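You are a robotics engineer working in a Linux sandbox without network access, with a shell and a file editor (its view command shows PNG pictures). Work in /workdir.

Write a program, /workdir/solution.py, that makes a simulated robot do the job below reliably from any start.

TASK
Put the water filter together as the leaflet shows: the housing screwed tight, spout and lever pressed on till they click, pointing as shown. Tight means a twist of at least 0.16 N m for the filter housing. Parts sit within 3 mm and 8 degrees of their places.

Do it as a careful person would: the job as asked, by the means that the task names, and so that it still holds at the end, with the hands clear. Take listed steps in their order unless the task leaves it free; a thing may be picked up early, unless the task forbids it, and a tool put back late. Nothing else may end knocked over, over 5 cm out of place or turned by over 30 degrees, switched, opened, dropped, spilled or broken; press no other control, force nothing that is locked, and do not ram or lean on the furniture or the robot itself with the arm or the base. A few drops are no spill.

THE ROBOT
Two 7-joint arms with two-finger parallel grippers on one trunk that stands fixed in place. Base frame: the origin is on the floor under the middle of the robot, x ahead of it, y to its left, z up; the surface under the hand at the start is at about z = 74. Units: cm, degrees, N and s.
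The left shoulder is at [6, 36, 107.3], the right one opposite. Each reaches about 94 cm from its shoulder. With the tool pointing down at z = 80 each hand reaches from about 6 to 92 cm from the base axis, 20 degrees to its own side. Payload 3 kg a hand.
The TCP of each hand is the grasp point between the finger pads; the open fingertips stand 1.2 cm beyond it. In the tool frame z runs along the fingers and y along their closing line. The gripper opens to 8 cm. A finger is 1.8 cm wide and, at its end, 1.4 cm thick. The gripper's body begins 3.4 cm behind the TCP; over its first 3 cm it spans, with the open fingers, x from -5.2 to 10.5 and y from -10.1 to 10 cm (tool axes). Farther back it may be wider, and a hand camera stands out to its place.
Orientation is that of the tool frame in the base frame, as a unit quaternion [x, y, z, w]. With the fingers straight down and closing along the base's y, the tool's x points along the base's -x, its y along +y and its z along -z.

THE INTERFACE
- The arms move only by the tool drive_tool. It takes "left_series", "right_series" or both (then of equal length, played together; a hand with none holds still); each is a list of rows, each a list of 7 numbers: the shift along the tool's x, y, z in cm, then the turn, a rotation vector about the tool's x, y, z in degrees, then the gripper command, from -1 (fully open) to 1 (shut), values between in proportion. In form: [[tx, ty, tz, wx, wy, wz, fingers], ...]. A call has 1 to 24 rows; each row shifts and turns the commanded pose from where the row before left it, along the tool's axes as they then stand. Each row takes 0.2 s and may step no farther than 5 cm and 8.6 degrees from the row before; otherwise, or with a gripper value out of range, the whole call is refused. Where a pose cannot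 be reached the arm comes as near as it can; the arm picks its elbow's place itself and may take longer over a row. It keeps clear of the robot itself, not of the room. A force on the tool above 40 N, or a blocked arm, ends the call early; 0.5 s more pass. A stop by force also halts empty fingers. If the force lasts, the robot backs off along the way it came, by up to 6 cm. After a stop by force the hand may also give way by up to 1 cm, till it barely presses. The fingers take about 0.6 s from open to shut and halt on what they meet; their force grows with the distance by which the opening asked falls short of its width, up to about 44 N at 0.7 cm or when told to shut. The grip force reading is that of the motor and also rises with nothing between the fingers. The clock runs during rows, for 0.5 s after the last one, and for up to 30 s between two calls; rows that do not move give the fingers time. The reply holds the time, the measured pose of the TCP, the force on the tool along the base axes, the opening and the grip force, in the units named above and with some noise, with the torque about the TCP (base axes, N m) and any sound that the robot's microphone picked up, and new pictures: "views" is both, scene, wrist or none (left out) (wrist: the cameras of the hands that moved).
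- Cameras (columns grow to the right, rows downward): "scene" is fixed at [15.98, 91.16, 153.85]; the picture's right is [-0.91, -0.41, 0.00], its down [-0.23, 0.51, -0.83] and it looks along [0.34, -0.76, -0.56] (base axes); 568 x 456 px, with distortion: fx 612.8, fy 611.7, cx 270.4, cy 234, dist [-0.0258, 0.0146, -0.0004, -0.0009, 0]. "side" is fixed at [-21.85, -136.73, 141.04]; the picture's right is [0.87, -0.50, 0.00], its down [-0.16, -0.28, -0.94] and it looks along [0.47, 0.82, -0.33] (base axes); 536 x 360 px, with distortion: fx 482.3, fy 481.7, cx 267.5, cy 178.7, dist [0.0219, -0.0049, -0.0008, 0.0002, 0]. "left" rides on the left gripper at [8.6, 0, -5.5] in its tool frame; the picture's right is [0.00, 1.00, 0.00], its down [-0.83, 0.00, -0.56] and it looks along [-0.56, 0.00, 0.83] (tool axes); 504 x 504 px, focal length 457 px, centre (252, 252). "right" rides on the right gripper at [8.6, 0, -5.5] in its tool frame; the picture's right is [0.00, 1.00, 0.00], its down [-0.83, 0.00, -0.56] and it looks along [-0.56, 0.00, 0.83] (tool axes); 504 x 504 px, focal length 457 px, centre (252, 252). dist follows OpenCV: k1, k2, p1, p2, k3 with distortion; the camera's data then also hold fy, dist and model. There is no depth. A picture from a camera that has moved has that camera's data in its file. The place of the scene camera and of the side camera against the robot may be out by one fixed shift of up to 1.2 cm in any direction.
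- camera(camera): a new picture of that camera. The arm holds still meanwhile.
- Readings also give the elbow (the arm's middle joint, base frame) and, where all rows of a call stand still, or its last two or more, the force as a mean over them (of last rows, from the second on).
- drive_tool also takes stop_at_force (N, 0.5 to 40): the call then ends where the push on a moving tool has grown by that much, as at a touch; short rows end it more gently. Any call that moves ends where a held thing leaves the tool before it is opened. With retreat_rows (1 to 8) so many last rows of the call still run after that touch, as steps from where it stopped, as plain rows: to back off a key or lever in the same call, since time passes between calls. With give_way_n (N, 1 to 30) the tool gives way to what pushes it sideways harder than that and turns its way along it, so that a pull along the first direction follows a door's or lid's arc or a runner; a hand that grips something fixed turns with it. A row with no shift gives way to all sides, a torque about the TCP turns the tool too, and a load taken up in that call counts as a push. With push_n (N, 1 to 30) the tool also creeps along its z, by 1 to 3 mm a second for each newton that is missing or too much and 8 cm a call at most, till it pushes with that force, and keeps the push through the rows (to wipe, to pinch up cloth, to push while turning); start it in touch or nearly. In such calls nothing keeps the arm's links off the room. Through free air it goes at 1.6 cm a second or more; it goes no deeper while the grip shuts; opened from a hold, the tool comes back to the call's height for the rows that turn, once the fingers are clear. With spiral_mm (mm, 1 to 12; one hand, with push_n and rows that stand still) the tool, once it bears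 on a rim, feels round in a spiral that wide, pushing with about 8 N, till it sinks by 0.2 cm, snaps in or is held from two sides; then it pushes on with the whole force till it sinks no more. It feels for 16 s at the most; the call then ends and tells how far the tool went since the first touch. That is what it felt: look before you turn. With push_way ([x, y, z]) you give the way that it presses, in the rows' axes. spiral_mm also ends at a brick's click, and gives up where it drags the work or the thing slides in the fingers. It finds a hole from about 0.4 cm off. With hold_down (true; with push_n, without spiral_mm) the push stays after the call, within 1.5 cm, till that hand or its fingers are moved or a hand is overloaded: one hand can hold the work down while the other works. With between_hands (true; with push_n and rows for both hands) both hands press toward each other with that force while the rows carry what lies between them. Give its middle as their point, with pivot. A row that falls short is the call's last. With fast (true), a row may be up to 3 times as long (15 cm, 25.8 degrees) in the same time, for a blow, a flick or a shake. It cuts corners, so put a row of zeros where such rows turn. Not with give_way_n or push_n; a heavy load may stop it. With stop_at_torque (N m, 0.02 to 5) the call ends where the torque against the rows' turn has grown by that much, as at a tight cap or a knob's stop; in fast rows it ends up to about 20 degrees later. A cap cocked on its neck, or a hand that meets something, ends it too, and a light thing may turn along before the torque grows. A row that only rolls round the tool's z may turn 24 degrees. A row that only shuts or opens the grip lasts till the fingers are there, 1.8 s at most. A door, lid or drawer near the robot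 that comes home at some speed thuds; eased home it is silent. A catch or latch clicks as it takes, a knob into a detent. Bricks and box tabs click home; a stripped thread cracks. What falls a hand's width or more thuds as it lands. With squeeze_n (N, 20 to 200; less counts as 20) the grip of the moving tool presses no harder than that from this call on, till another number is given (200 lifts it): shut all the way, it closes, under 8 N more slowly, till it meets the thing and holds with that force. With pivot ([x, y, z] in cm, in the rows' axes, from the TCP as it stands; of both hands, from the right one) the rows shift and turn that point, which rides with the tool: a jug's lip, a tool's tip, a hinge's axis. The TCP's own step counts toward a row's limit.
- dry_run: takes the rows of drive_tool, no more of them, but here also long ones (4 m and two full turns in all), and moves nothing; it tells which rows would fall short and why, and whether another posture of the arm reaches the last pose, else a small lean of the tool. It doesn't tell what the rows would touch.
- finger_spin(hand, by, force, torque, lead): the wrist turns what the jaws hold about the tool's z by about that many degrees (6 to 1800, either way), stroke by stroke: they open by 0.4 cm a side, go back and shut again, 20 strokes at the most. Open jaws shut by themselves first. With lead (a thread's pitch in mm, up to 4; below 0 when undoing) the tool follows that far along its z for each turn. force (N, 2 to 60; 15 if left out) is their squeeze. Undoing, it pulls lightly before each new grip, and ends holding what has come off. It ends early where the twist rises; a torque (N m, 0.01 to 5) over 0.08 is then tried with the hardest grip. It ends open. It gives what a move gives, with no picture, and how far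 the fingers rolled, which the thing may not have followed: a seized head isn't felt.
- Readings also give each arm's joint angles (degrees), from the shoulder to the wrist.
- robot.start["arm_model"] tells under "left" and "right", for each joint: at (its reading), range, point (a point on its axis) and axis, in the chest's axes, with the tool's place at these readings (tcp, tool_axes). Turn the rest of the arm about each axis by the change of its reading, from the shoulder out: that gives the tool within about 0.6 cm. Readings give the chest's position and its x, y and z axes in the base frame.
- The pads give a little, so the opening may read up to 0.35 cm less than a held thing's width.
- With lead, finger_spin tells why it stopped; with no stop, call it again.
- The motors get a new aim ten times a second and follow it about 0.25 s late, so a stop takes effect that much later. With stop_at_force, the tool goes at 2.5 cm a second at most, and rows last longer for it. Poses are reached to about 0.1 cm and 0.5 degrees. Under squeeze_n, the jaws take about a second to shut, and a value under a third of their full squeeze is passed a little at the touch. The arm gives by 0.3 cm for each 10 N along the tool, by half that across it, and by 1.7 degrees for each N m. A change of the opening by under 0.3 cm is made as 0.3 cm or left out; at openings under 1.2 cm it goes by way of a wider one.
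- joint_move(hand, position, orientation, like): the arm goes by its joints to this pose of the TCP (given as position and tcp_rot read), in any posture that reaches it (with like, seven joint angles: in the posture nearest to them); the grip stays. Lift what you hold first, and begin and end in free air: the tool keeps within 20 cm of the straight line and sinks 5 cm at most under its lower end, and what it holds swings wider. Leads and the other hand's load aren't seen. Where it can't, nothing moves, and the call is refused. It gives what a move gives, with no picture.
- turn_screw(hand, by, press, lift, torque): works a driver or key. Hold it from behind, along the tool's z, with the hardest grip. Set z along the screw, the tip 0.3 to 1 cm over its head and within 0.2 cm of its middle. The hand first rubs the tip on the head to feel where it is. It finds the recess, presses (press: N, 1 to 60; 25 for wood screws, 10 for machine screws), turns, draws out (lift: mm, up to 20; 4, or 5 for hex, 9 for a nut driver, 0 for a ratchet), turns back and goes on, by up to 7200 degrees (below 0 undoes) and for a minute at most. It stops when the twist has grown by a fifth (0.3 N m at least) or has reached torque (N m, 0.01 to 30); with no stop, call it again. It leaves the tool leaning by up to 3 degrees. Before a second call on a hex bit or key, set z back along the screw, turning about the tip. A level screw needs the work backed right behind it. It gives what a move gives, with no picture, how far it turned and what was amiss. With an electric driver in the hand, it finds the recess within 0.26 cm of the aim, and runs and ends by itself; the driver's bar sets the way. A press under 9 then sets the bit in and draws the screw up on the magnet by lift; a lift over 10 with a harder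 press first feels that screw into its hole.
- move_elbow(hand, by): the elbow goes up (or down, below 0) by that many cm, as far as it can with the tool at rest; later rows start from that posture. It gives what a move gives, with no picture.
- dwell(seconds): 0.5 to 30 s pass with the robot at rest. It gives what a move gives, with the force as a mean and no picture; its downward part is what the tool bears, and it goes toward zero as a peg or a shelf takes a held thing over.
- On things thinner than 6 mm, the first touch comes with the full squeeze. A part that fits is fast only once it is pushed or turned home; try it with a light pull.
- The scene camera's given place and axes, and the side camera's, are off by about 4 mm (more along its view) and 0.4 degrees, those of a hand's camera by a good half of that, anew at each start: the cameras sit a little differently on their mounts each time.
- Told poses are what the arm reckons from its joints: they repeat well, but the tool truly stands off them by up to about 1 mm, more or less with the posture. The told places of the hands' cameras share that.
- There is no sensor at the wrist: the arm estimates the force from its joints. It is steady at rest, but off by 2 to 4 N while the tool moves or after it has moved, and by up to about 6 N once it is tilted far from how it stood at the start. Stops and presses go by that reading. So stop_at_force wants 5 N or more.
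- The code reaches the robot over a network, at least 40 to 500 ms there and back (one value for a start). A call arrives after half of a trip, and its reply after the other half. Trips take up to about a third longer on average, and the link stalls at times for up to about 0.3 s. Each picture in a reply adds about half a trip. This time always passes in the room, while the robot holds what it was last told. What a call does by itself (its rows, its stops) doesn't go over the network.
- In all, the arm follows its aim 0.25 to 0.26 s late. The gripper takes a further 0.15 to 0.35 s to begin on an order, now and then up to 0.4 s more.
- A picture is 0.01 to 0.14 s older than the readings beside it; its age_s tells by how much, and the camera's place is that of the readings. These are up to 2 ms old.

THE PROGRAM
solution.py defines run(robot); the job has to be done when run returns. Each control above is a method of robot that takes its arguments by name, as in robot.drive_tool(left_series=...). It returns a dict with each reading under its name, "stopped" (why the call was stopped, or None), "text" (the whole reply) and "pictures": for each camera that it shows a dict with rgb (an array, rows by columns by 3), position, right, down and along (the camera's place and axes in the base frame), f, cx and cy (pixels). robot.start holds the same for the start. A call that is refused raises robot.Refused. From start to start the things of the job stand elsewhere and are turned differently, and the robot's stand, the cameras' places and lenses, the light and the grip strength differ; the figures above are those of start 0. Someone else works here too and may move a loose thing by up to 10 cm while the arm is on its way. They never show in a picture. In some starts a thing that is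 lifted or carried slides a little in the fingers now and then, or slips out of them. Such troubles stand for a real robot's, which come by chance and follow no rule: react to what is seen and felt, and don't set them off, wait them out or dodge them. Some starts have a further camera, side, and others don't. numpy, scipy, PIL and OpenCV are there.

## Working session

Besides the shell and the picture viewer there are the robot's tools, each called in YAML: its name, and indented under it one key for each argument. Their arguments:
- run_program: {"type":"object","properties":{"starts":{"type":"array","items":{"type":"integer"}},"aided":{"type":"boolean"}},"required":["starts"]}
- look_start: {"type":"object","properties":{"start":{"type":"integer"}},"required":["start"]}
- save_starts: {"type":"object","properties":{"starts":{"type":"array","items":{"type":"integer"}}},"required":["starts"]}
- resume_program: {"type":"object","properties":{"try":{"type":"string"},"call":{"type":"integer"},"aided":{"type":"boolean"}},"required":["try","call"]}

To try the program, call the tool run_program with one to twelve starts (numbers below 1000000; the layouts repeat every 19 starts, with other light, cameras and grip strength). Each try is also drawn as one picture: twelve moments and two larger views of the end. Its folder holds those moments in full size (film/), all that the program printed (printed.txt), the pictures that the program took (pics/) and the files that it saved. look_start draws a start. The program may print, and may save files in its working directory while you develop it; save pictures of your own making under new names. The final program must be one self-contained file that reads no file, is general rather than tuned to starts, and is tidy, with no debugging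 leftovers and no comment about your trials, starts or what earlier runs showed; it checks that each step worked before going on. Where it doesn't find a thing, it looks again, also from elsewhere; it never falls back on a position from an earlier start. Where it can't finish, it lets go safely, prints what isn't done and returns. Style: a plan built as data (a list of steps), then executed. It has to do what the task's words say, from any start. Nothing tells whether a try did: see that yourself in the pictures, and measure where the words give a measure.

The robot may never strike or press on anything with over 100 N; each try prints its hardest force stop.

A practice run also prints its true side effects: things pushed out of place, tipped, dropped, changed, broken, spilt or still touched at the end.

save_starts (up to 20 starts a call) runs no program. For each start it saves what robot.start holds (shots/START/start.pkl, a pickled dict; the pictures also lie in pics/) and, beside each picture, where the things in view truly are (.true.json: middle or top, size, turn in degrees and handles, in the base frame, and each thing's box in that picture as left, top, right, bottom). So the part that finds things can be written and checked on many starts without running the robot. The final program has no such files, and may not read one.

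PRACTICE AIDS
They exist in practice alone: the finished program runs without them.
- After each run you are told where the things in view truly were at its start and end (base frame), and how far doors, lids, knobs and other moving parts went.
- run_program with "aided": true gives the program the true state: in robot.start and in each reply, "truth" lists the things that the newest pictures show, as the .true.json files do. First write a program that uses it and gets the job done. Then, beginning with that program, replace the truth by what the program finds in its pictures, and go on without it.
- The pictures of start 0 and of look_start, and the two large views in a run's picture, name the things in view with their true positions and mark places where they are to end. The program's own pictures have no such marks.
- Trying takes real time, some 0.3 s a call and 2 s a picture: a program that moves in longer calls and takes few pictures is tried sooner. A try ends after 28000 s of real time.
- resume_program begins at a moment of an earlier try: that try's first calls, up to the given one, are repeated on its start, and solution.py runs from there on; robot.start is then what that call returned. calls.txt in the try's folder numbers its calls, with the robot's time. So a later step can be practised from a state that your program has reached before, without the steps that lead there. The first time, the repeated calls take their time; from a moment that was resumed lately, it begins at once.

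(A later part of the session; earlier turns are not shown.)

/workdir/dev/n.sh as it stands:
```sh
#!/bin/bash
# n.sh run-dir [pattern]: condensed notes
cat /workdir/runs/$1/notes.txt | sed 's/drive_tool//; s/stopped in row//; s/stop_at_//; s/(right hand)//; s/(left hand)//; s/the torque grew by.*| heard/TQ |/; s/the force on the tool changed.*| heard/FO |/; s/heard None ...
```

run_program:
  starts: [135,136,137,138,139,140,141,142,143,144]
  aided: true

```text
start 135: the program ran to its end; ended at 514 s after 259 calls; force stops 0; side effects: none; picture: runs/051_start135/film.png
truly, at the start (base frame, cm): water filter base middle [69.7, 3.2, 76.9], turned -103.0 degrees; rubber seal middle [63.3, -12.3, 74.6], turned 93.0 degrees; carbon cartridge middle [43.8, 18.8, 77.6], turned 153.0 degrees; pleated sleeve middle [55.4, 17.8, 78.2], turned 6.0 degrees; cartridge stopper middle [62.0, -25.0, 75.3], turned 39.0 degrees; filter housing middle [50.8, -1.7, 77.6], turned 40.0 degrees; filter spout middle [49.3, -25.0, 81.1], turned -74.0 degrees; filter lever middle [56.4, 24.9, 74.9], turned 0.0 degrees; divider middle [51.5, -42.9, 77.0], turned -180.0 degrees; spout stand middle [48.0, -20.5, 75.3], turned -74.0 degrees; divider middle [51.5, -47.1, 77.0], turned -180.0 degrees; divider rack middle [51.5, -45.0, 75.1], turned -90.0 degrees; upper tier middle [67.5, -40.0, 75.6], turned -180.0 degrees; leaflet middle [89.2, -0.5, 87.3], turned -89.0 degrees; sesame brittle packet middle [58.5, 41.8, 75.3], turned -2.0 degrees; inner lid middle [67.5, -49.5, 74.9], turned -180.0 degrees
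truly, at the end (base frame, cm): water filter base middle [69.5, 3.3, 76.9], turned -101.0 degrees; rubber seal middle [69.3, 6.7, 77.2], turned 93.0 degrees; carbon cartridge middle [69.2, 6.7, 81.4], turned 156.0 degrees; pleated sleeve middle [69.2, 6.7, 80.8], turned 10.0 degrees; cartridge stopper middle [69.2, 6.8, 85.5], turned 41.0 degrees; filter housing middle [69.3, 6.7, 83.1], turned 170.0 degrees; filter spout middle [68.9, -4.3, 83.0], turned -102.0 degrees; filter lever middle [64.2, -0.2, 78.0], turned -102.0 degrees; divider middle [51.5, -47.1, 77.0], turned -180.0 degrees; divider middle [51.5, -42.9, 77.0], turned -180.0 degrees; teal mailer right front ear middle [45.6, 58.4, 74.1], turned to -0.0 degrees (shut 90.0, open 0.0); divider rack middle [51.5, -45.0, 75.1], turned -90.0 degrees; teal mailer right inner wall middle [53.5, 51.9, 74.1], turned to 0.0 degrees (shut 90.0, open 0.0); teal mailer right outer wall middle [53.5, 57.8, 74.1], turned to -0.0 degrees (shut 90.0, open 0.0); teal mailer front wall middle [45.5, 69.0, 74.1], turned to 0.0 degrees (shut 90.0, open 0.0); omelette cup middle [52.5, -69.5, 76.1], turned -99.0 degrees
truly, parts that move: teal mailer right front ear turns from 90 (shut) to 0 (open) degrees: -0 at the start, -0 to -0 on the way, -0 at the end; teal mailer right inner wall turns from 90 (shut) to 0 (open) degrees: 0 at the start, 0 to 0 on the way, 0 at the end; teal mailer right outer wall turns from 90 (shut) to 0 (open) degrees: -0 at the start, -0 to -0 on the way, -0 at the end; teal mailer front wall turns from 90 (shut) to 0 (open) degrees: 0 at the start, 0 to 0 on the way, 0 at the end; teal mailer right back ear turns from 90 (shut) to 0 (open) degrees: 0 at the start, 0 to 0 on the way, 0 at the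 end; teal mailer left front ear turns from 90 (shut) to 0 (open) degrees: -0 at the start, -0 to -0 on the way, -0 at the end; teal mailer right lid wing turns from 90 (shut) to 0 (open) degrees: 0 at the start, 0 to 0 on the way, 0 at the end
Setback while trying to put the cartridge on: a part slipped out of the right hand

start 136: the program ran to its end; ended at 534 s after 240 calls; force stops 0; side effects: none; picture: runs/051_start136/film.png
truly, at the start (base frame, cm): water filter base middle [53.5, 11.3, 76.9], turned 80.0 degrees; rubber seal middle [35.9, -11.3, 74.6], turned 140.0 degrees; carbon cartridge middle [39.0, 16.3, 77.6], turned 84.0 degrees; pleated sleeve middle [48.5, 26.6, 78.2], turned -161.0 degrees; cartridge stopper middle [37.3, 1.6, 75.3], turned -55.0 degrees; filter housing middle [55.6, -12.8, 77.6], turned -127.0 degrees; filter spout middle [43.3, -11.4, 81.1], turned -86.0 degrees; filter lever middle [40.9, 33.9, 74.9], turned 42.0 degrees; upper tier middle [57.5, -30.0, 75.6], turned -180.0 degrees; leaflet middle [82.7, 7.0, 87.3], turned -93.0 degrees; sesame brittle packet middle [48.5, 51.8, 75.3], turned -2.0 degrees; spout stand middle [43.0, -6.7, 75.3], turned -86.0 degrees; inner lid middle [57.5, -39.5, 74.9], turned -180.0 degrees; divider middle [41.5, -32.9, 77.0], turned -180.0 degrees; divider middle [41.5, -37.1, 77.0], turned -180.0 degrees; divider rack middle [41.5, -35.0, 75.1], turned -90.0 degrees
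truly, at the end (base frame, cm): water filter base middle [52.8, 11.3, 76.9], turned 75.0 degrees; rubber seal middle [52.8, 7.9, 77.2], turned 153.0 degrees; carbon cartridge middle [52.8, 7.9, 81.4], turned 84.0 degrees; pleated sleeve middle [52.8, 8.0, 80.8], turned -161.0 degrees; cartridge stopper middle [52.8, 7.9, 85.5], turned -55.0 degrees; filter housing middle [52.8, 7.9, 83.1], turned -135.0 degrees; filter spout middle [54.0, 18.9, 83.0], turned 74.0 degrees; filter lever middle [58.4, 14.4, 78.0], turned 76.0 degrees; omelette cup middle [42.5, -59.5, 76.1], turned -99.0 degrees; sesame brittle packet middle [48.5, 51.8, 75.3], turned -2.0 degrees; divider middle [41.5, -37.1, 77.0], turned -180.0 degrees; teal mailer right inner wall middle [43.5, 61.8, 74.1], turned to 0.0 degrees (shut 90.0, open 0.0); bean cup middle [42.0, -69.0, 76.1], turned -84.0 degrees; rice tier middle [54.5, -55.0, 76.1], turned -90.0 degrees; divider middle [41.5, -32.9, 77.0], turned -180.0 degrees; teal mailer right wall top middle [43.5, 64.8, 74.1], turned to 0.0 degrees (shut 90.0, open 0.0)
truly, parts that move: teal mailer right inner wall turns from 90 (shut) to 0 (open) degrees: 0 at the start, 0 to 0 on the way, 0 at the end; teal mailer right wall top turns from 90 (shut) to 0 (open) degrees: 0 at the start, 0 to 0 on the way, 0 at the end; teal mailer right front ear turns from 90 (shut) to 0 (open) degrees: -0 at the start, -0 to -0 on the way, -0 at the end; teal mailer right outer wall turns from 90 (shut) to 0 (open) degrees: -0 at the start, -0 to -0 on the way, -0 at the end; teal mailer right back ear turns from 90 (shut) to 0 (open) degrees: 0 at the start, 0 to 0 on the way, 0 at the end; teal mailer front wall turns from 90 (shut) to 0 (open) degrees: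 0 at the start, 0 to 0 on the way, 0 at the end

start 137: the program ran to its end; ended at 565 s after 269 calls; force stops 0; side effects: none; picture: runs/051_start137/film.png
truly, at the start (base frame, cm): water filter base middle [66.1, 0.2, 76.9], turned 83.0 degrees; rubber seal middle [54.9, 8.9, 74.6], turned 79.0 degrees; carbon cartridge middle [49.5, 15.0, 77.6], turned 80.0 degrees; pleated sleeve middle [79.4, 17.3, 78.2], turned -88.0 degrees; cartridge stopper middle [44.3, -18.5, 75.3], turned -99.0 degrees; filter housing middle [72.2, -20.0, 77.6], turned -78.0 degrees; filter spout middle [57.6, -22.9, 81.1], turned -76.0 degrees; filter lever middle [54.9, 18.6, 74.9], turned -14.0 degrees; spout stand middle [56.5, -18.3, 75.3], turned -76.0 degrees; upper tier middle [67.5, -45.0, 75.6], turned -180.0 degrees; divider middle [51.5, -47.9, 77.0], turned -180.0 degrees; sesame brittle packet middle [58.5, 36.8, 75.3], turned -2.0 degrees; divider middle [51.5, -52.1, 77.0], turned -180.0 degrees; leaflet middle [90.2, -15.0, 87.3], turned -90.0 degrees; divider rack middle [51.5, -50.0, 75.1], turned -90.0 degrees; inner lid middle [67.5, -54.5, 74.9], turned -180.0 degrees
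truly, at the end (base frame, cm): water filter base middle [66.2, 0.2, 76.9], turned 83.0 degrees; rubber seal middle [66.7, -3.2, 77.2], turned 82.0 degrees; carbon cartridge middle [66.7, -3.3, 81.4], turned 82.0 degrees; pleated sleeve middle [66.7, -3.3, 80.8], turned -96.0 degrees; cartridge stopper middle [66.7, -3.3, 85.5], turned -93.0 degrees; filter housing middle [66.7, -3.2, 83.1], turned 114.0 degrees; filter spout middle [66.3, 7.9, 83.0], turned 83.0 degrees; filter lever middle [71.3, 4.1, 78.0], turned 83.0 degrees; divider middle [51.5, -52.1, 77.0], turned -180.0 degrees; divider middle [51.5, -47.9, 77.0], turned -180.0 degrees; teal mailer right front ear middle [45.6, 53.4, 74.1], turned to -0.0 degrees (shut 90.0, open 0.0); divider rack middle [51.5, -50.0, 75.1], turned -90.0 degrees; teal mailer front wall middle [45.5, 64.0, 74.1], turned to 0.0 degrees (shut 90.0, open 0.0); teal mailer right outer wall middle [53.5, 52.7, 74.1], turned to -0.0 degrees (shut 90.0, open 0.0); teal mailer right wall top middle [53.5, 49.8, 74.1], turned to 0.0 degrees (shut 90.0, open 0.0); teal mailer right inner wall middle [53.5, 46.8, 74.1], turned to 0.0 degrees (shut 90.0, open 0.0)
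truly, parts that move: teal mailer right inner wall turns from 90 (shut) to 0 (open) degrees: 0 at the start, 0 to 0 on the way, 0 at the end; teal mailer right front ear turns from 90 (shut) to 0 (open) degrees: -0 at the start, -0 to -0 on the way, -0 at the end; teal mailer right outer wall turns from 90 (shut) to 0 (open) degrees: -0 at the start, -0 to -0 on the way, -0 at the end; teal mailer right wall top turns from 90 (shut) to 0 (open) degrees: 0 at the start, 0 to 0 on the way, 0 at the end; teal mailer right back ear turns from 90 (shut) to 0 (open) degrees: 0 at the start, 0 to 0 on the way, 0 at the end; teal mailer back wall turns from 90 (shut) to 0 (open) degrees: -0 at the start, -0 to -0 on the way, -0 at the end; teal mailer right lid wing turns from 90 (shut) to 0 (open) degrees: 0 at the start, 0 to 0 on the way, 0 at the end; teal mailer front wall turns from 90 (shut) to 0 (open) degrees: 0 at the start, 0 to 0 on the way, 0 at the end
Setback while trying to put the cartridge on: a part slipped out of the right hand

start 138: the program ran to its end; ended at 441 s after 231 calls; force stops 0; side effects: none; picture: runs/051_start138/film.png
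truly, at the start (base frame, cm): water filter base middle [55.6, -5.0, 76.9], turned -76.0 degrees; rubber seal middle [61.2, 21.6, 74.6], turned -30.0 degrees; carbon cartridge middle [66.8, 28.8, 77.6], turned 51.0 degrees; pleated sleeve middle [33.7, 27.1, 78.2], turned 13.0 degrees; cartridge stopper middle [55.3, -20.6, 75.3], turned -56.0 degrees; filter housing middle [37.8, 7.3, 77.6], turned -90.0 degrees; filter spout middle [38.6, -23.5, 81.1], turned -81.0 degrees; filter lever middle [53.0, 13.5, 74.9], turned -172.0 degrees; divider middle [41.5, -42.9, 77.0], turned -180.0 degrees; upper tier middle [57.5, -40.0, 75.6], turned -180.0 degrees; divider middle [41.5, -47.1, 77.0], turned -180.0 degrees; spout stand middle [37.8, -18.8, 75.3], turned -81.0 degrees; divider rack middle [41.5, -45.0, 75.1], turned -90.0 degrees; inner lid middle [57.5, -49.5, 74.9], turned -180.0 degrees; sesame brittle packet middle [48.5, 41.8, 75.3], turned -2.0 degrees; leaflet middle [76.8, -9.3, 87.3], turned -95.0 degrees
truly, at the end (base frame, cm): water filter base middle [55.5, -4.9, 76.9], turned -76.0 degrees; rubber seal middle [53.9, -1.9, 77.2], turned -31.0 degrees; carbon cartridge middle [53.9, -1.9, 81.4], turned 46.0 degrees; pleated sleeve middle [54.0, -1.9, 80.8], turned 12.0 degrees; cartridge stopper middle [53.9, -1.9, 85.5], turned -57.0 degrees; filter housing middle [53.9, -1.9, 83.1], turned -159.0 degrees; filter spout middle [58.2, -12.1, 83.0], turned -76.0 degrees; filter lever middle [52.2, -10.4, 78.0], turned -75.0 degrees; divider middle [41.5, -47.1, 77.0], turned -180.0 degrees; divider middle [41.5, -42.9, 77.0], turned -180.0 degrees; divider rack middle [41.5, -45.0, 75.1], turned -90.0 degrees; teal mailer right inner wall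 middle [43.5, 51.9, 74.1], turned to 0.0 degrees (shut 90.0, open 0.0); teal mailer right wall top middle [43.5, 54.8, 74.1], turned to 0.0 degrees (shut 90.0, open 0.0); teal mailer right outer wall middle [43.5, 57.8, 74.1], turned to -0.0 degrees (shut 90.0, open 0.0); sesame brittle packet middle [48.5, 41.8, 75.3], turned -2.0 degrees; omelette cup middle [42.5, -69.5, 76.1], turned -99.0 degrees
truly, parts that move: teal mailer right inner wall turns from 90 (shut) to 0 (open) degrees: 0 at the start, 0 to 0 on the way, 0 at the end; teal mailer right wall top turns from 90 (shut) to 0 (open) degrees: 0 at the start, 0 to 0 on the way, 0 at the end; teal mailer right outer wall turns from 90 (shut) to 0 (open) degrees: -0 at the start, -0 to -0 on the way, -0 at the end; teal mailer right back ear turns from 90 (shut) to 0 (open) degrees: 0 at the start, 0 to 0 on the way, 0 at the end; teal mailer back wall turns from 90 (shut) to 0 (open) degrees: -0 at the start, -0 to -0 on the way, -0 at the end; teal mailer right lid wing turns from 90 (shut) to 0 (open) degrees: 0 at the start, 0 to 0 on the way, 0 at the end; teal mailer lid turns from 90 (shut) to 0 (open) degrees: -0 at the start, -0 to -0 on the way, -0 at the end; teal mailer right front ear turns from 90 (shut) to 0 (open) degrees: -0 at the start, -0 to -0 on the way, -0 at the end

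start 139: the program ran to its end; ended at 416 s after 229 calls; force stops 0; side effects: none; picture: runs/051_start139/film.png
truly, at the start (base frame, cm): water filter base middle [67.5, -3.3, 76.9], turned -130.0 degrees; rubber seal middle [43.4, 10.4, 74.6], turned -156.0 degrees; carbon cartridge middle [61.1, 21.6, 77.6], turned 40.0 degrees; pleated sleeve middle [49.1, -1.5, 78.2], turned -163.0 degrees; cartridge stopper middle [44.5, -10.7, 75.3], turned -49.0 degrees; filter housing middle [71.3, -22.5, 77.6], turned 109.0 degrees; filter spout middle [56.8, -27.3, 81.1], turned -91.0 degrees; filter lever middle [49.8, 13.2, 74.9], turned 127.0 degrees; divider middle [51.5, -42.9, 77.0], turned -180.0 degrees; spout stand middle [56.8, -22.6, 75.3], turned -91.0 degrees; divider middle [51.5, -47.1, 77.0], turned -180.0 degrees; divider rack middle [51.5, -45.0, 75.1], turned -90.0 degrees; upper tier middle [67.5, -40.0, 75.6], turned -180.0 degrees; leaflet middle [92.3, 2.6, 87.3], turned -92.0 degrees; inner lid middle [67.5, -49.5, 74.9], turned -180.0 degrees; sesame brittle packet middle [58.5, 41.8, 75.3], turned -2.0 degrees
truly, at the end (base frame, cm): water filter base middle [67.3, -2.8, 76.9], turned -135.0 degrees; rubber seal middle [69.1, 0.2, 77.2], turned -149.0 degrees; carbon cartridge middle [69.1, 0.2, 81.4], turned 41.0 degrees; pleated sleeve middle [69.1, 0.1, 80.8], turned -164.0 degrees; cartridge stopper middle [69.1, 0.2, 85.5], turned -49.0 degrees; filter housing middle [69.0, 0.2, 83.1], turned 102.0 degrees; filter spout middle [62.6, -8.8, 83.0], turned -135.0 degrees; filter lever middle [60.9, -2.7, 78.0], turned -135.0 degrees; divider middle [51.5, -47.1, 77.0], turned -180.0 degrees; divider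 middle [51.5, -42.9, 77.0], turned -180.0 degrees; teal mailer right front ear middle [45.6, 58.4, 74.1], turned to -0.0 degrees (shut 90.0, open 0.0); divider rack middle [51.5, -45.0, 75.1], turned -90.0 degrees; teal mailer right inner wall middle [53.5, 51.8, 74.1], turned to 0.0 degrees (shut 90.0, open 0.0); teal mailer right wall top middle [53.5, 54.8, 74.1], turned to 0.0 degrees (shut 90.0, open 0.0); teal mailer right outer wall middle [53.5, 57.7, 74.1], turned to -0.0 degrees (shut 90.0, open 0.0); omelette cup middle [52.5, -69.5, 76.1], turned -99.0 degrees
truly, parts that move: teal mailer right front ear turns from 90 (shut) to 0 (open) degrees: -0 at the start, -0 to -0 on the way, -0 at the end; teal mailer right inner wall turns from 90 (shut) to 0 (open) degrees: 0 at the start, 0 to 0 on the way, 0 at the end; teal mailer right wall top turns from 90 (shut) to 0 (open) degrees: 0 at the start, 0 to 0 on the way, 0 at the end; teal mailer right outer wall turns from 90 (shut) to 0 (open) degrees: -0 at the start, -0 to -0 on the way, -0 at the end; teal mailer right back ear turns from 90 (shut) to 0 (open) degrees: 0 at the start, 0 to 0 on the way, 0 at the end; teal mailer back wall turns from 90 (shut) to 0 (open) degrees: -0 at the start, -0 to -0 on the way, -0 at the end; teal mailer front wall turns from 90 (shut) to 0 (open) degrees: 0 at the start, 0 to 0 on the way, 0 at the end

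start 140: the program ran to its end; ended at 484 s after 270 calls; force stops 0; side effects: none; picture: runs/051_start140/film.png
truly, at the start (base frame, cm): water filter base middle [48.0, -8.4, 76.9], turned 13.0 degrees; rubber seal middle [65.1, -9.3, 74.6], turned 36.0 degrees; carbon cartridge middle [71.5, 17.1, 77.6], turned 100.0 degrees; pleated sleeve middle [47.2, 7.1, 78.2], turned -90.0 degrees; cartridge stopper middle [31.5, -9.6, 75.3], turned 31.0 degrees; filter housing middle [59.2, -28.7, 77.6], turned 44.0 degrees; filter spout middle [45.7, -37.6, 81.1], turned -66.0 degrees; filter lever middle [63.4, 0.9, 74.9], turned -161.0 degrees; spout stand middle [43.8, -33.3, 75.3], turned -66.0 degrees; sesame brittle packet middle [48.5, 31.8, 75.3], turned -2.0 degrees; divider middle [41.5, -52.9, 77.0], turned -180.0 degrees; leaflet middle [80.8, -7.5, 87.3], turned -90.0 degrees; upper tier middle [57.5, -50.0, 75.6], turned -180.0 degrees; divider middle [41.5, -57.1, 77.0], turned -180.0 degrees; divider rack middle [41.5, -55.0, 75.1], turned -90.0 degrees; inner lid middle [57.5, -59.5, 74.9], turned -180.0 degrees
truly, at the end (base frame, cm): water filter base middle [47.9, -8.4, 76.9], turned 13.0 degrees; rubber seal middle [44.9, -10.1, 77.2], turned 28.0 degrees; carbon cartridge middle [44.9, -10.1, 81.4], turned 103.0 degrees; pleated sleeve middle [44.8, -10.1, 80.8], turned -93.0 degrees; cartridge stopper middle [44.8, -10.1, 85.5], turned 29.0 degrees; filter housing middle [44.9, -10.1, 83.1], turned 148.0 degrees; filter spout middle [55.2, -5.8, 83.0], turned 13.0 degrees; filter lever middle [53.3, -11.9, 78.0], turned 13.0 degrees; divider middle [41.5, -52.9, 77.0], turned -180.0 degrees; divider middle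 [41.5, -57.1, 77.0], turned -180.0 degrees; divider rack middle [41.5, -55.0, 75.1], turned -90.0 degrees; upper tier middle [57.5, -50.0, 75.6], turned -180.0 degrees; spout stand middle [43.9, -33.3, 75.3], turned -66.0 degrees; inner lid middle [57.5, -59.5, 74.9], turned -180.0 degrees; sesame brittle packet middle [48.5, 31.8, 75.3], turned -2.0 degrees; teal mailer right lid wing middle [59.6, 49.6, 74.1], turned to 0.0 degrees (shut 90.0, open 0.0)
truly, parts that move: teal mailer right inner wall turns from 90 (shut) to 0 (open) degrees: 0 at the start, 0 to 0 on the way, 0 at the end; teal mailer right lid wing turns from 90 (shut) to 0 (open) degrees: 0 at the start, 0 to 0 on the way, 0 at the end; teal mailer lid turns from 90 (shut) to 0 (open) degrees: -0 at the start, -0 to -0 on the way, -0 at the end; teal mailer right front ear turns from 90 (shut) to 0 (open) degrees: -0 at the start, -0 to -0 on the way, -0 at the end; teal mailer front wall turns from 90 (shut) to 0 (open) degrees: 0 at the start, 0 to 0 on the way, 0 at the end
Setback while trying to put the cartridge on: a part slipped out of the left hand

start 141: the program ran to its end; ended at 456 s after 258 calls; force stops 0; side effects: none; picture: runs/051_start141/film.png
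truly, at the start (base frame, cm): water filter base middle [50.4, 17.1, 76.9], turned -176.0 degrees; rubber seal middle [56.1, 31.0, 74.6], turned -94.0 degrees; carbon cartridge middle [45.7, 36.7, 77.6], turned -34.0 degrees; pleated sleeve middle [57.6, 2.1, 78.2], turned -82.0 degrees; cartridge stopper middle [35.8, -8.1, 75.3], turned -52.0 degrees; filter housing middle [57.9, -16.6, 77.6], turned 160.0 degrees; filter spout middle [49.1, -5.5, 81.1], turned -73.0 degrees; filter lever middle [32.1, 15.6, 74.9], turned 2.0 degrees; spout stand middle [47.8, -1.0, 75.3], turned -74.0 degrees; sesame brittle packet middle [48.5, 51.8, 75.3], turned -2.0 degrees; upper tier middle [57.5, -30.0, 75.6], turned -180.0 degrees; divider middle [41.5, -32.9, 77.0], turned -180.0 degrees; divider rack middle [41.5, -35.0, 75.1], turned -90.0 degrees; divider middle [41.5, -37.1, 77.0], turned -180.0 degrees; teal mailer right inner wall middle [43.5, 61.8, 74.1], turned to 0.0 degrees (shut 90.0, open 0.0); leaflet middle [81.8, 8.8, 87.3], turned -86.0 degrees
truly, at the end (base frame, cm): water filter base middle [50.6, 17.2, 76.9], turned -175.0 degrees; rubber seal middle [53.8, 18.3, 77.2], turned -90.0 degrees; carbon cartridge middle [53.8, 18.4, 81.4], turned -45.0 degrees; pleated sleeve middle [53.9, 18.4, 80.8], turned -78.0 degrees; cartridge stopper middle [53.8, 18.4, 85.5], turned -46.0 degrees; filter housing middle [53.8, 18.3, 83.1], turned 125.0 degrees; filter spout middle [43.0, 15.6, 83.0], turned -174.0 degrees; filter lever middle [45.7, 21.4, 78.0], turned -176.0 degrees; omelette cup middle [42.5, -59.5, 76.1], turned -99.0 degrees; sesame brittle packet middle [48.5, 51.8, 75.3], turned -2.0 degrees; divider middle [41.5, -37.1, 77.0],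 turned -180.0 degrees; teal mailer right inner wall middle [43.5, 61.8, 74.1], turned to 0.0 degrees (shut 90.0, open 0.0); bean cup middle [42.0, -69.0, 76.1], turned -84.0 degrees; rice tier middle [54.5, -55.0, 76.1], turned -90.0 degrees; divider middle [41.5, -32.9, 77.0], turned -180.0 degrees; teal mailer right wall top middle [43.5, 64.8, 74.1], turned to 0.0 degrees (shut 90.0, open 0.0)
truly, parts that move: teal mailer right inner wall turns from 90 (shut) to 0 (open) degrees: 0 at the start, 0 to 0 on the way, 0 at the end; teal mailer right wall top turns from 90 (shut) to 0 (open) degrees: 0 at the start, 0 to 0 on the way, 0 at the end; teal mailer right outer wall turns from 90 (shut) to 0 (open) degrees: -0 at the start, -0 to -0 on the way, -0 at the end; teal mailer right back ear turns from 90 (shut) to 0 (open) degrees: 0 at the start, 0 to 0 on the way, 0 at the end; teal mailer right front ear turns from 90 (shut) to 0 (open) degrees: -0 at the start, -0 to -0 on the way, -0 at the end; teal mailer front wall turns from 90 (shut) to 0 (open) degrees: 0 at the start, 0 to 0 on the way, 0 at the end; teal mailer right lid wing turns from 90 (shut) to 0 (open) degrees: 0 at the start, 0 to 0 on the way, 0 at the end

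start 142: the program ran to its end; ended at 626 s after 310 calls; force stops 0; side effects: none; picture: runs/051_start142/film.png
truly, at the start (base frame, cm): water filter base middle [53.9, 7.4, 76.9], turned 10.0 degrees; rubber seal middle [44.1, 21.6, 74.6], turned 122.0 degrees; carbon cartridge middle [33.8, 6.9, 77.6], turned -56.0 degrees; pleated sleeve middle [37.2, 31.5, 78.2], turned 124.0 degrees; cartridge stopper middle [51.6, -21.0, 75.3], turned 65.0 degrees; filter housing middle [46.7, -9.9, 77.6], turned 84.0 degrees; filter spout middle [33.3, -14.6, 81.1], turned -104.0 degrees; filter lever middle [30.3, 16.6, 74.9], turned 174.0 degrees; upper tier middle [52.5, -35.0, 75.6], turned -180.0 degrees; inner lid middle [52.5, -44.5, 74.9], turned -180.0 degrees; leaflet middle [77.6, 11.5, 87.3], turned -92.0 degrees; divider middle [36.5, -37.9, 77.0], turned -180.0 degrees; divider middle [36.5, -42.1, 77.0], turned -180.0 degrees; leaflet middle [75.4, -60.0, 87.3], turned -90.0 degrees; sesame brittle packet middle [43.5, 46.8, 75.3], turned -2.0 degrees; divider rack middle [36.5, -40.0, 75.1], turned -90.0 degrees
truly, at the end (base frame, cm): water filter base middle [53.9, 7.3, 76.9], turned 9.0 degrees; rubber seal middle [50.8, 5.9, 77.2], turned 116.0 degrees; carbon cartridge middle [50.7, 5.9, 81.4], turned -64.0 degrees; pleated sleeve middle [50.8, 5.9, 80.8], turned 119.0 degrees; cartridge stopper middle [50.8, 5.9, 85.5], turned 59.0 degrees; filter housing middle [50.8, 5.9, 83.1], turned 176.0 degrees; filter spout middle [61.3, 9.5, 83.0], turned 9.0 degrees; filter lever middle [59.1, 3.6, 78.0], turned 10.0 degrees; divider middle [36.5, -42.1, 77.0], turned -180.0 degrees; sesame brittle packet middle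 [43.5, 46.8, 75.3], turned -2.0 degrees; divider middle [36.5, -37.9, 77.0], turned -180.0 degrees; teal mailer right inner wall middle [38.5, 56.8, 74.1], turned to 0.0 degrees (shut 90.0, open 0.0); omelette cup middle [37.5, -64.5, 76.1], turned -99.0 degrees; teal mailer right wall top middle [38.5, 59.8, 74.1], turned to 0.0 degrees (shut 90.0, open 0.0); rice tier middle [49.5, -60.0, 76.1], turned -90.0 degrees; divider rack middle [36.5, -40.0, 75.1], turned -90.0 degrees
truly, parts that move: teal mailer right inner wall turns from 90 (shut) to 0 (open) degrees: 0 at the start, 0 to 0 on the way, 0 at the end; teal mailer right wall top turns from 90 (shut) to 0 (open) degrees: 0 at the start, 0 to 0 on the way, 0 at the end; teal mailer right outer wall turns from 90 (shut) to 0 (open) degrees: -0 at the start, -0 to -0 on the way, -0 at the end; teal mailer right front ear turns from 90 (shut) to 0 (open) degrees: -0 at the start, -0 to -0 on the way, -0 at the end; teal mailer right back ear turns from 90 (shut) to 0 (open) degrees: 0 at the start, 0 to 0 on the way, 0 at the end; teal mailer right lid wing turns from 90 (shut) to 0 (open) degrees: 0 at the start, 0 to 0 on the way, 0 at the end
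Setback while trying to press the spout on till it clicks: a part slipped out of the left hand
Setback while trying to press the spout on till it clicks: the spout does not go down to its seat
Setback while trying to press the spout on till it clicks: the base is not where it was

start 143: the program ran to its end; ended at 759 s after 423 calls; force stops 0; side effects: none; picture: runs/051_start143/film.png
truly, at the start (base frame, cm): water filter base middle [60.8, 3.9, 76.9], turned 140.0 degrees; rubber seal middle [58.6, 20.8, 74.6], turned 152.0 degrees; carbon cartridge middle [69.8, 27.0, 77.6], turned 47.0 degrees; pleated sleeve middle [45.0, 11.8, 78.2], turned 9.0 degrees; cartridge stopper middle [68.9, -16.7, 75.3], turned -48.0 degrees; filter housing middle [59.7, -25.9, 77.6], turned -1.0 degrees; filter spout middle [38.6, -13.1, 81.1], turned -88.0 degrees; filter lever middle [44.6, 4.5, 74.9], turned 120.0 degrees; upper tier middle [62.5, -40.0, 75.6], turned -180.0 degrees; divider middle [46.5, -42.9, 77.0], turned -180.0 degrees; divider middle [46.5, -47.1, 77.0], turned -180.0 degrees; divider rack middle [46.5, -45.0, 75.1], turned -90.0 degrees; spout stand middle [38.4, -8.4, 75.3], turned -88.0 degrees; inner lid middle [62.5, -49.5, 74.9], turned -180.0 degrees; leaflet middle [84.8, -5.7, 87.3], turned -93.0 degrees; sesame brittle packet middle [53.5, 41.8, 75.3], turned -2.0 degrees
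truly, at the end (base frame, cm): water filter base middle [60.9, 3.7, 76.9], turned 140.0 degrees; rubber seal middle [64.0, 2.3, 77.2], turned 148.0 degrees; carbon cartridge middle [64.0, 2.3, 81.4], turned 52.0 degrees; pleated sleeve middle [64.0, 2.3, 80.8], turned 13.0 degrees; cartridge stopper middle [64.0, 2.4, 85.5], turned -43.0 degrees; filter housing middle [64.0, 2.3, 83.1], turned 161.0 degrees; filter spout middle [54.4, 8.0, 83.0], turned 140.0 degrees; filter lever middle [43.7, 5.4, 74.9], turned 120.0 degrees; divider middle [46.5, -47.1, 77.0], turned -180.0 degrees; divider middle [46.5, -42.9, 77.0], turned -180.0 degrees; teal mailer right front ear middle [40.6, 58.4, 74.1], turned to -0.0 degrees (shut 90.0, open 0.0); divider rack middle [46.5, -45.0, 75.1], turned -90.0 degrees; teal mailer right inner wall middle [48.5, 51.9, 74.1], turned to 0.0 degrees (shut 90.0, open 0.0); teal mailer right wall top middle [48.5, 54.8, 74.1], turned to 0.0 degrees (shut 90.0, open 0.0); teal mailer right outer wall middle [48.5, 57.8, 74.1], turned to -0.0 degrees (shut 90.0, open 0.0); omelette cup middle [47.5, -69.5, 76.1], turned -99.0 degrees
truly, parts that move: teal mailer right front ear turns from 90 (shut) to 0 (open) degrees: -0 at the start, -0 to -0 on the way, -0 at the end; teal mailer right inner wall turns from 90 (shut) to 0 (open) degrees: 0 at the start, 0 to 0 on the way, 0 at the end; teal mailer right wall top turns from 90 (shut) to 0 (open) degrees: 0 at the start, 0 to 0 on the way, 0 at the end; teal mailer right outer wall turns from 90 (shut) to 0 (open) degrees: -0 at the start, -0 to -0 on the way, -0 at the end; teal mailer front wall turns from 90 (shut) to 0 (open) degrees: 0 at the start, 0 to 0 on the way, 0 at the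 end; teal mailer right back ear turns from 90 (shut) to 0 (open) degrees: 0 at the start, 0 to 0 on the way, 0 at the end; teal mailer right lid wing turns from 90 (shut) to 0 (open) degrees: 0 at the start, 0 to 0 on the way, 0 at the end
Not done: press the lever on till it clicks: it makes no headway

start 144: the program ran to its end; ended at 534 s after 277 calls; force stops 0; side effects: none; picture: runs/051_start144/film.png
truly, at the start (base frame, cm): water filter base middle [51.3, -9.8, 76.9], turned 6.0 degrees; rubber seal middle [29.2, 10.9, 74.6], turned -84.0 degrees; carbon cartridge middle [55.7, 22.8, 77.6], turned 20.0 degrees; pleated sleeve middle [36.6, 22.2, 78.2], turned 56.0 degrees; cartridge stopper middle [39.2, 8.5, 75.3], turned 97.0 degrees; filter housing middle [51.1, 10.2, 77.6], turned -89.0 degrees; filter spout middle [50.5, -33.9, 81.1], turned -54.0 degrees; filter lever middle [31.6, -21.2, 74.9], turned -155.0 degrees; spout stand middle [47.7, -30.1, 75.3], turned -54.0 degrees; leaflet middle [76.2, 2.5, 87.3], turned -87.0 degrees; upper tier middle [52.5, -45.0, 75.6], turned -180.0 degrees; sesame brittle packet middle [43.5, 36.8, 75.3], turned -2.0 degrees; divider middle [36.5, -47.9, 77.0], turned -180.0 degrees; inner lid middle [52.5, -54.5, 74.9], turned -180.0 degrees; divider middle [36.5, -52.1, 77.0], turned -180.0 degrees; divider rack middle [36.5, -50.0, 75.1], turned -90.0 degrees
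truly, at the end (base frame, cm): water filter base middle [51.4, -9.9, 76.9], turned 6.0 degrees; rubber seal middle [48.3, -11.1, 77.2], turned -83.0 degrees; carbon cartridge middle [48.3, -11.1, 81.4], turned 29.0 degrees; pleated sleeve middle [48.3, -11.1, 80.8], turned 62.0 degrees; cartridge stopper middle [48.3, -11.1, 85.5], turned 90.0 degrees; filter housing middle [48.2, -11.1, 83.1], turned -143.0 degrees; filter spout middle [58.9, -8.1, 83.0], turned 7.0 degrees; filter lever middle [56.4, -13.9, 78.0], turned 7.0 degrees; divider middle [36.5, -52.1, 77.0], turned -180.0 degrees; divider middle [36.5, -47.9, 77.0], turned -180.0 degrees; divider rack middle [36.5, -50.0, 75.1], turned -90.0 degrees; teal mailer right outer wall middle [38.5, 52.8, 74.1], turned to -0.0 degrees (shut 90.0, open 0.0); teal mailer right inner wall middle [38.5, 46.8, 74.1], turned to 0.0 degrees (shut 90.0, open 0.0); teal mailer right front ear middle [30.6, 53.4, 74.1], turned to -0.0 degrees (shut 90.0, open 0.0); teal mailer right back ear middle [46.4, 53.4, 74.1], turned to 0.0 degrees (shut 90.0, open 0.0); teal mailer middle [38.5, 64.0, 74.1], turned -90.0 degrees
truly, parts that move: teal mailer right outer wall turns from 90 (shut) to 0 (open) degrees: -0 at the start, -0 to -0 on the way, -0 at the end; teal mailer right wall top turns from 90 (shut) to 0 (open) degrees: 0 at the start, 0 to 0 on the way, 0 at the end; teal mailer right inner wall turns from 90 (shut) to 0 (open) degrees: 0 at the start, 0 to 0 on the way, 0 at the end; teal mailer right front ear turns from 90 (shut) to 0 (open) degrees: -0 at the start, -0 to -0 on the way, -0 at the end; teal mailer right back ear turns from 90 (shut) to 0 (open) degrees: 0 at the start, 0 to 0 on the way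, 0 at the end; teal mailer front wall turns from 90 (shut) to 0 (open) degrees: 0 at the start, 0 to 0 on the way, 0 at the end; teal mailer right lid wing turns from 90 (shut) to 0 (open) degrees: 0 at the start, 0 to 0 on the way, 0 at the end
Setback while trying to press the lever on till it clicks: the lever is not where it was
Setback while trying to press the lever on till it clicks: the left arm fell short: it found no way there; nothing moved
Setback while trying to press the lever on till it clicks: the left arm fell short: it found no way there; nothing moved
Setback while trying to press the lever on till it clicks: the left arm fell short: it found no way there; nothing moved
Setback while trying to press the lever on till it clicks: the left arm fell short: it found no way there; nothing moved
```

```bash
cd /workdir/dev; ./n.sh 051_start143 . 150 | awk '/TAKE lever/{f=1} f' | head -12; echo; ./n.sh 051_start144 . 150 | awk '/TAKE lever/{f=1} f' | grep -v "note \(stand\|housing\|stopper\|spout\|base\)" | head -28; echo;  ./n.sh 051_start142 . 190 | awk '/TAKE spout/{f=1} /TAKE lever/{f=0} f' | grep -v "note \(stand\|housing\|stopper\|lever\)" | head -70
```

```text
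201  364.3 TAKE lever right tilt 15 worth 4.3
207  376.9   note lever [44.59  4.5  74.88] h119.6 l0.1 ERR [-0.01 -0.   -0.02] Y 120.0 tilt 0 sup 0.53 score 1.26
212  384.7   load lever [44.71  4.58 76.86] h119.6 l0.8 ERR [ 0.11  0.08 -0.24] Y 120.0 tilt 0 sup 1.54 w 2.38 inhand [-0.51  0.01  1.85]
212  384.7 SET_DOWN
214  388.5   load lever [43.74  5.3  76.82] h120.1 l0.3 ERR [ 0.04  0.1  -0.28] Y 120.0 tilt 1 sup 1.54 w 2.38 inhand [-0.5   0.01  1.85]
216  393.2    *  {'force': 5} |  12 : FO  z 75.71 F [-0.7, 1.0, 1.1] T [-0.02, -0.08, 0.0] w 2.38 j7 4.5 base [60.9, 3.7] 140.0 lever [14.3 10.7  0.9]
216  393.2   note lever [43.73  5.36 74.9 ] h120.0 l0.0 ERR [ 0.03  0.16 -2.2 ] Y 120.0 tilt 1 sup 0.20 score 0.78
218  396.0   SET at lean 0 base [60.9, 3.7] 140.0 lever [14.3 10.7  0.9] y-20 t0
218  396.0 LOOK_FOR
218  396.0 LOOK_NEAR
224  405.0   note base [61.01  3.76 76.9 ] h140.5 l0.0 ERR [ 0.11  0.06 -0.  ] Y 140.0 tilt 0 sup 0.66 score 1.55
224  405.0   note stand [38.65 -8.58 75.35] h-87.2 l0.0 ERR [ 0.15 -0.18  0.05] Y -88.0 tilt 0 sup 0.59 score 1.50

203  395.0 TAKE lever left tilt 20 worth 3.8
208  406.9   MOVED filter lever [-4.3 -8.3  0. ] to [27.1, -29.9, 74.9] tilt 0 dyaw 21.0 hand 12
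209  406.9 TROUBLE in take the lever is not where it was
211  410.9 LOOK_FOR
211  410.9 LOOK_NEAR
217  420.4   note lever [ 27.43 -29.73  74.89] h-133.5 l0.0 ERR [ 0.33  0.17 -0.01] Y -133.0 tilt 0 sup 0.42 score 0.95
217  420.4 TAKE lever left tilt 20 worth 3.4
219  425.9 REFUSED joint_move it found no way there; nothing moved
219  425.9 TROUBLE in take the left arm fell short: it found no way there; nothing moved
219  425.9 TAKE lever left tilt 20 worth 2.4
220  425.9 REFUSED joint_move it found no way there; nothing moved
220  425.9 TROUBLE in take the left arm fell short: it found no way there; nothing moved
220  425.9 TAKE lever left tilt 25 worth 1.1
221  425.9 REFUSED joint_move it found no way there; nothing moved
221  425.9 TROUBLE in take the left arm fell short: it found no way there; nothing moved
221  425.9 TAKE lever left tilt 25 worth 0.1
222  425.9 REFUSED joint_move it found no way there; nothing moved
222  425.9 TROUBLE in take the left arm fell short: it found no way there; nothing moved
222  425.9 TAKE lever right tilt 30 worth 5.0
226  437.4   note lever [ 27.22 -29.88  74.89] h-133.3 l0.1 ERR [ 0.12  0.02 -0.01] Y -133.0 tilt 0 sup 0.18 score 0.75
230  448.1   SLID lever [ 0.33 -0.07  0.17] tilt 0 z 77.2 w 2.4
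231  448.1   load lever [ 27.03 -29.91  76.92] h-132.4 l0.6 ERR [ 0.23  0.09 -0.28] Y -124.0 tilt 0 sup 1.28 w 2.4 inhand [-0.64  0.    1.73]
231  448.1 SET_DOWN
233  452.6   load lever [ 34.36 -30.54  76.95] h-119.2 l0.7 ERR [ 0.16  0.16 -0.25] Y -112.0 tilt 0 sup 1.31 w 2.4 inhand [-0.64  0.01  1.73]
235  457.7    *  {'force': 5} |  12 : FO  z 75.63 F [1.3, 1.9, -0.1] T [-0.32, 0.21, 0.07] w 2.4 j7 3.8 base [51.4, -9.9] 6.0 lever [-19.4 -18.    0.9
235  457.7   note lever [ 34.33 -30.55  74.9 ] h-120.0 l0.0 ERR [ 0.13  0.15 -2.3 ] Y -112.0 tilt 0 sup 0.21 score 0.92
237  460.8   SET at lean 0 base [51.4, -9.9] 6.0 lever [-19.4 -18.    0.9] y-119 t0
237  460.8 LOOK_FOR

173  344.2 TAKE spout left tilt 0 worth 4.7
178  351.4   note spout [ 33.31 -14.66  81.11] h-104.1 l3.0 ERR [ 0.01 -0.06  0.01] Y -104.0 tilt 3 sup 0.49 score 1.03
182  360.1   SLID spout [0.05 9.18 7.47] tilt 98 z 75.9 w 0.0
182  360.1    *  {} |  9 : the held thing left the tool; the comman |  z 86.23 F [1.0, 0.1, -1.4] T [0.21, 0.01, -0.18] w 0.0 j7 -41.0 base [53.9, 7.3] 10.0 spout [-15.6 -20.6   1.9] y-36 t9
182  360.1 TROUBLE in take a part slipped out of the left hand
184  362.7 LOOK_FOR
184  362.7 LOOK_NEAR
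190  371.9   note base [53.94  7.31 76.9 ] h8.9 l0.0 ERR [ 0.04  0.01 -0.  ] Y 10.0 tilt 0 sup 0.69 score 1.59
190  371.9   note spout [ 43.15 -16.66  74.78] h-28.4 l93.4 ERR [ 0.05  0.14 -0.02] Y -29.0 tilt 93 sup 0.32 score 0.73
190  371.9 TAKE spout left tilt 62 worth 0.4
195  386.6   note spout [ 43.03 -16.67  74.78] h-28.0 l93.4 ERR [-0.07  0.13 -0.02] Y -29.0 tilt 93 sup 0.25 score 0.51
200  394.7   load spout [ 42.99 -16.74  76.11] h-27.9 l90.3 ERR [-0.11 -0.04 -0.89] Y -28.0 tilt 93 sup 1.37 w 0.83 inhand [ 4.24 -0.01  4.48]
200  394.7 SET_DOWN
201  401.5   SLID spout [ 0.42 -0.01  0.27] tilt 2 z 86.5 w 0.83
202  401.5   load spout [61.45  8.64 86.3 ] h-11.3 l4.7 ERR [-0.15 -0.56 -0.2 ] Y -12.0 tilt 2 sup 0.92 w 0.83 inhand [ 5.19 -0.04  4.31]
202  401.5   note base [53.86  7.26 76.9 ] h9.6 l0.0 ERR [-0.04 -0.04 -0.  ] Y 10.0 tilt 0 sup 0.64 score 0.53
205  405.1   load spout [61.29  8.54 85.08] h-10.4 l0.1 ERR [-0.11 -0.56 -0.12] Y -11.0 tilt 2 sup 0.79 w 0.83 inhand [ 5.19 -0.04  4.31]
205  405.1   note base [53.85  7.24 76.9 ] h9.5 l0.0 ERR [-0.05 -0.06 -0.  ] Y 10.0 tilt 0 sup 0.63 score 0.72
207  408.6    *  {'force': 6} |  4 : FO  z 85.01 F [-0.8, -1.5, 5.5] T [0.37, -0.18, 0.09] w 0.83 j7 -142.7 base [53.9, 7.3] 10.0 spout [ 7.7  1.4 10.4] y-21 t2
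208  410.3    *  {'force': 12} |  5 : FO  z 85.0 F [-1.7, -0.9, 2.9] T [0.17, -0.13, 0.15] w 0.84 j7 -142.6 base [53.9, 7.3] 10.0 spout [ 7.7  1.5 10.4] y-21 t2
209  427.7   SLID spout [ 0.03  0.02 -0.35] tilt 1 z 84.4 w 0.84
209  427.7    *  {'push_n': 8, 'spiral_mm': 3}  |  z 84.86 F [-2.1, 2.1, 10.8] T [0.49, -0.02, -0.04] w 0.84 j7 -141.9 base [53.9, 7.3] 10.0 spout [ 8.1  1.6 10.4] y-16 t1
209  427.7 TROUBLE in set_down the spout does not go down to its seat
210  429.0 SET_DOWN
212  431.8   load spout [61.17  8.46 89.36] h-9.8 l0.9 ERR [-0.13 -0.94 -0.14] Y -4.0 tilt 0 sup 0.66 w 0.84 inhand [ 5.   -0.04  4.36]
212  431.8 TROUBLE in set_down the base is not where it was
213  434.1 LOOK_FOR
213  434.1 LOOK_NEAR
215  440.2   SLID spout [0.39 0.03 0.35] tilt 82 z 109.3 w 0.83
218  442.6   note base [53.98  7.31 76.9 ] h9.4 l0.0 ERR [ 0.08  0.01 -0.  ] Y 10.0 tilt 0 sup 0.64 score 1.51
218  442.6 SET_DOWN
220  457.7   load spout [43.38 26.23 76.82] h60.0 l93.4 ERR [ 0.18 -0.07 -0.88] Y 60.0 tilt 94 sup 0.96 w 0.83 inhand [ 5.11 -0.03  4.35]
222  462.5   note spout [43.36 26.16 74.78] h60.0 l93.4 ERR [ 0.16 -0.14 -2.92] Y 60.0 tilt 94 sup 0.40 score 1.01
225  466.7   SET at lean 93 base [53.9, 7.3] 10.0 spout [-7.2 21.6  0.8] y50 t93
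225  466.7 TAKE spout left tilt 70 worth 1.5
230  478.7   note spout [43.14 26.33 74.79] h59.0 l93.4 ERR [-0.06 -0.07 -0.01] Y 60.0 tilt 93 sup 0.26 score 0.64
235  487.8   load spout [43.06 26.36 76.98] h60.1 l92.6 ERR [-0.14  0.06  0.08] Y 59.0 tilt 93 sup 1.15 w 0.84 inhand [-5.37  0.09  2.81]
235  487.8 SET_DOWN
239  506.0   load spout [61.4   8.71 87.36] h-10.7 l0.6 ERR [-0.    0.11 -0.14] Y -11.0 tilt 1 sup 1.30 w 0.83 inhand [-5.43  0.04  2.77]
239  506.0   note base [53.9   7.43 76.9 ] h9.7 l0.0 ERR [-0.    0.13 -0.  ] Y 10.0 tilt 0 sup 0.48 score 0.44
242  509.8   load spout [61.29  8.75 85.08] h-10.2 l0.1 ERR [-0.01  0.15 -0.22] Y -11.0 tilt 0 sup 1.28 w 0.83 inhand [-5.43  0.03  2.78]
242  509.8   note base [53.89  7.45 76.9 ] h10.1 l0.0 ERR [-0.01  0.15 -0.  ] Y 10.0 tilt 0 sup 0.48 score 0.60
244  514.5   note spout [61.37  8.6  82.97] h-10.6 l0.0 ERR [ 0.07 -0.   -2.33] Y -11.0 tilt 0 sup 0.48 score 0.60
247  518.9   SET at lean 0 base [53.9, 7.3] 10.0 spout [7.5 0.9 9.2] y-21 t0
247  518.9 TAKE spout right tilt 0 worth 5.3
253  528.7   note spout [61.4   8.64 82.97] h-10.8 l0.1 ERR [ 0.1   0.04 -0.23] Y -11.0 tilt 0 sup 0.31 score 0.60
258  537.5   load spout [61.42  8.64 85.23] h-11.0 l0.2 ERR [ 0.12  0.04 -0.17] Y -11.0 tilt 0 sup 0.89 w 0.89 inhand [-0.01 -0.01  8.7 ]
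258  537.5 SEAT
260  540.8   load spout [61.31  9.65 89.46] h10.0 l0.1 ERR [ 0.11  0.05 -0.14] Y 10.0 tilt 0 sup 0.87 w 0.89 inhand [-0.01 -0.01  8.7 ]
260  540.8   note base [53.95  7.35 76.9 ] h9.5 l0.0 ERR [ 0.05  0.05 -0.  ] Y 10.0 tilt 0 sup 0.58 score 0.55
263  545.1   load spout [61.29  9.54 85.09] h9.7 l0.2 ERR [ 0.09  0.04 -0.11] Y 10.0 tilt 0 sup 0.92 w 0.89 inhand [-0.01 -0.01  8.7 ]
263  545.1   note base [53.95  7.35 76.9 ] h9.4 l0.0 ERR [ 0.05  0.05 -0.  ] Y 10.0 tilt 0 sup 0.50 score 0.74
265  549.7 POINT_RIGHT
265  549.7   note spout [61.35  9.49 83.22] h9.4 l0.0 ERR [ 0.15 -0.01 -1.98] Y 10.0 tilt 0 sup 0.50 score 0.74
268  552.6 SEE_ON_BASE
268  552.6   note base [53.93  7.38 76.9 ] h9.2 l0.0 ERR [ 0.03  0.08 -0.  ] Y 10.0 tilt 0 sup 0.60 score 0.74
268  552.6   note spout [61.29  9.46 83.17] h8.5 l0.3 ERR [-0.01 -0.04 -0.03] Y 9.0 tilt 0 sup 0.49 score 0.81
268  552.6   seen True
271  557.9 CLICK
272  562.3    *  {'force': 26} |  18 : FO | snap z 85.89 F [1.3, -2.6, 2.8] T [0.27, 0.26, 0.2] w 0.89 j7 36.7 base [53.9, 7.3] 10.0 spout [7.7 1.8 9. ] y-1 t0
273  563.2   note spout [61.34  9.5  82.97] h9.2 l0.0 ERR [ 0.04 -0.   -0.23] Y 9.0 tilt 0 sup 0.49 score 0.81
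276  566.2 SEE_ON_BASE
276  566.2   note base [53.95  7.39 76.9 ] h9.3 l0.0 ERR [ 0.05  0.09 -0.  ] Y 10.0 tilt 0 sup 0.60 score 0.81
276  566.2   note spout [61.37  9.44 82.98] h7.8 l0.3 ERR [ 0.07 -0.06 -0.02] Y 9.0 tilt 0 sup 0.47 score 0.79
276  566.2   seen True
```

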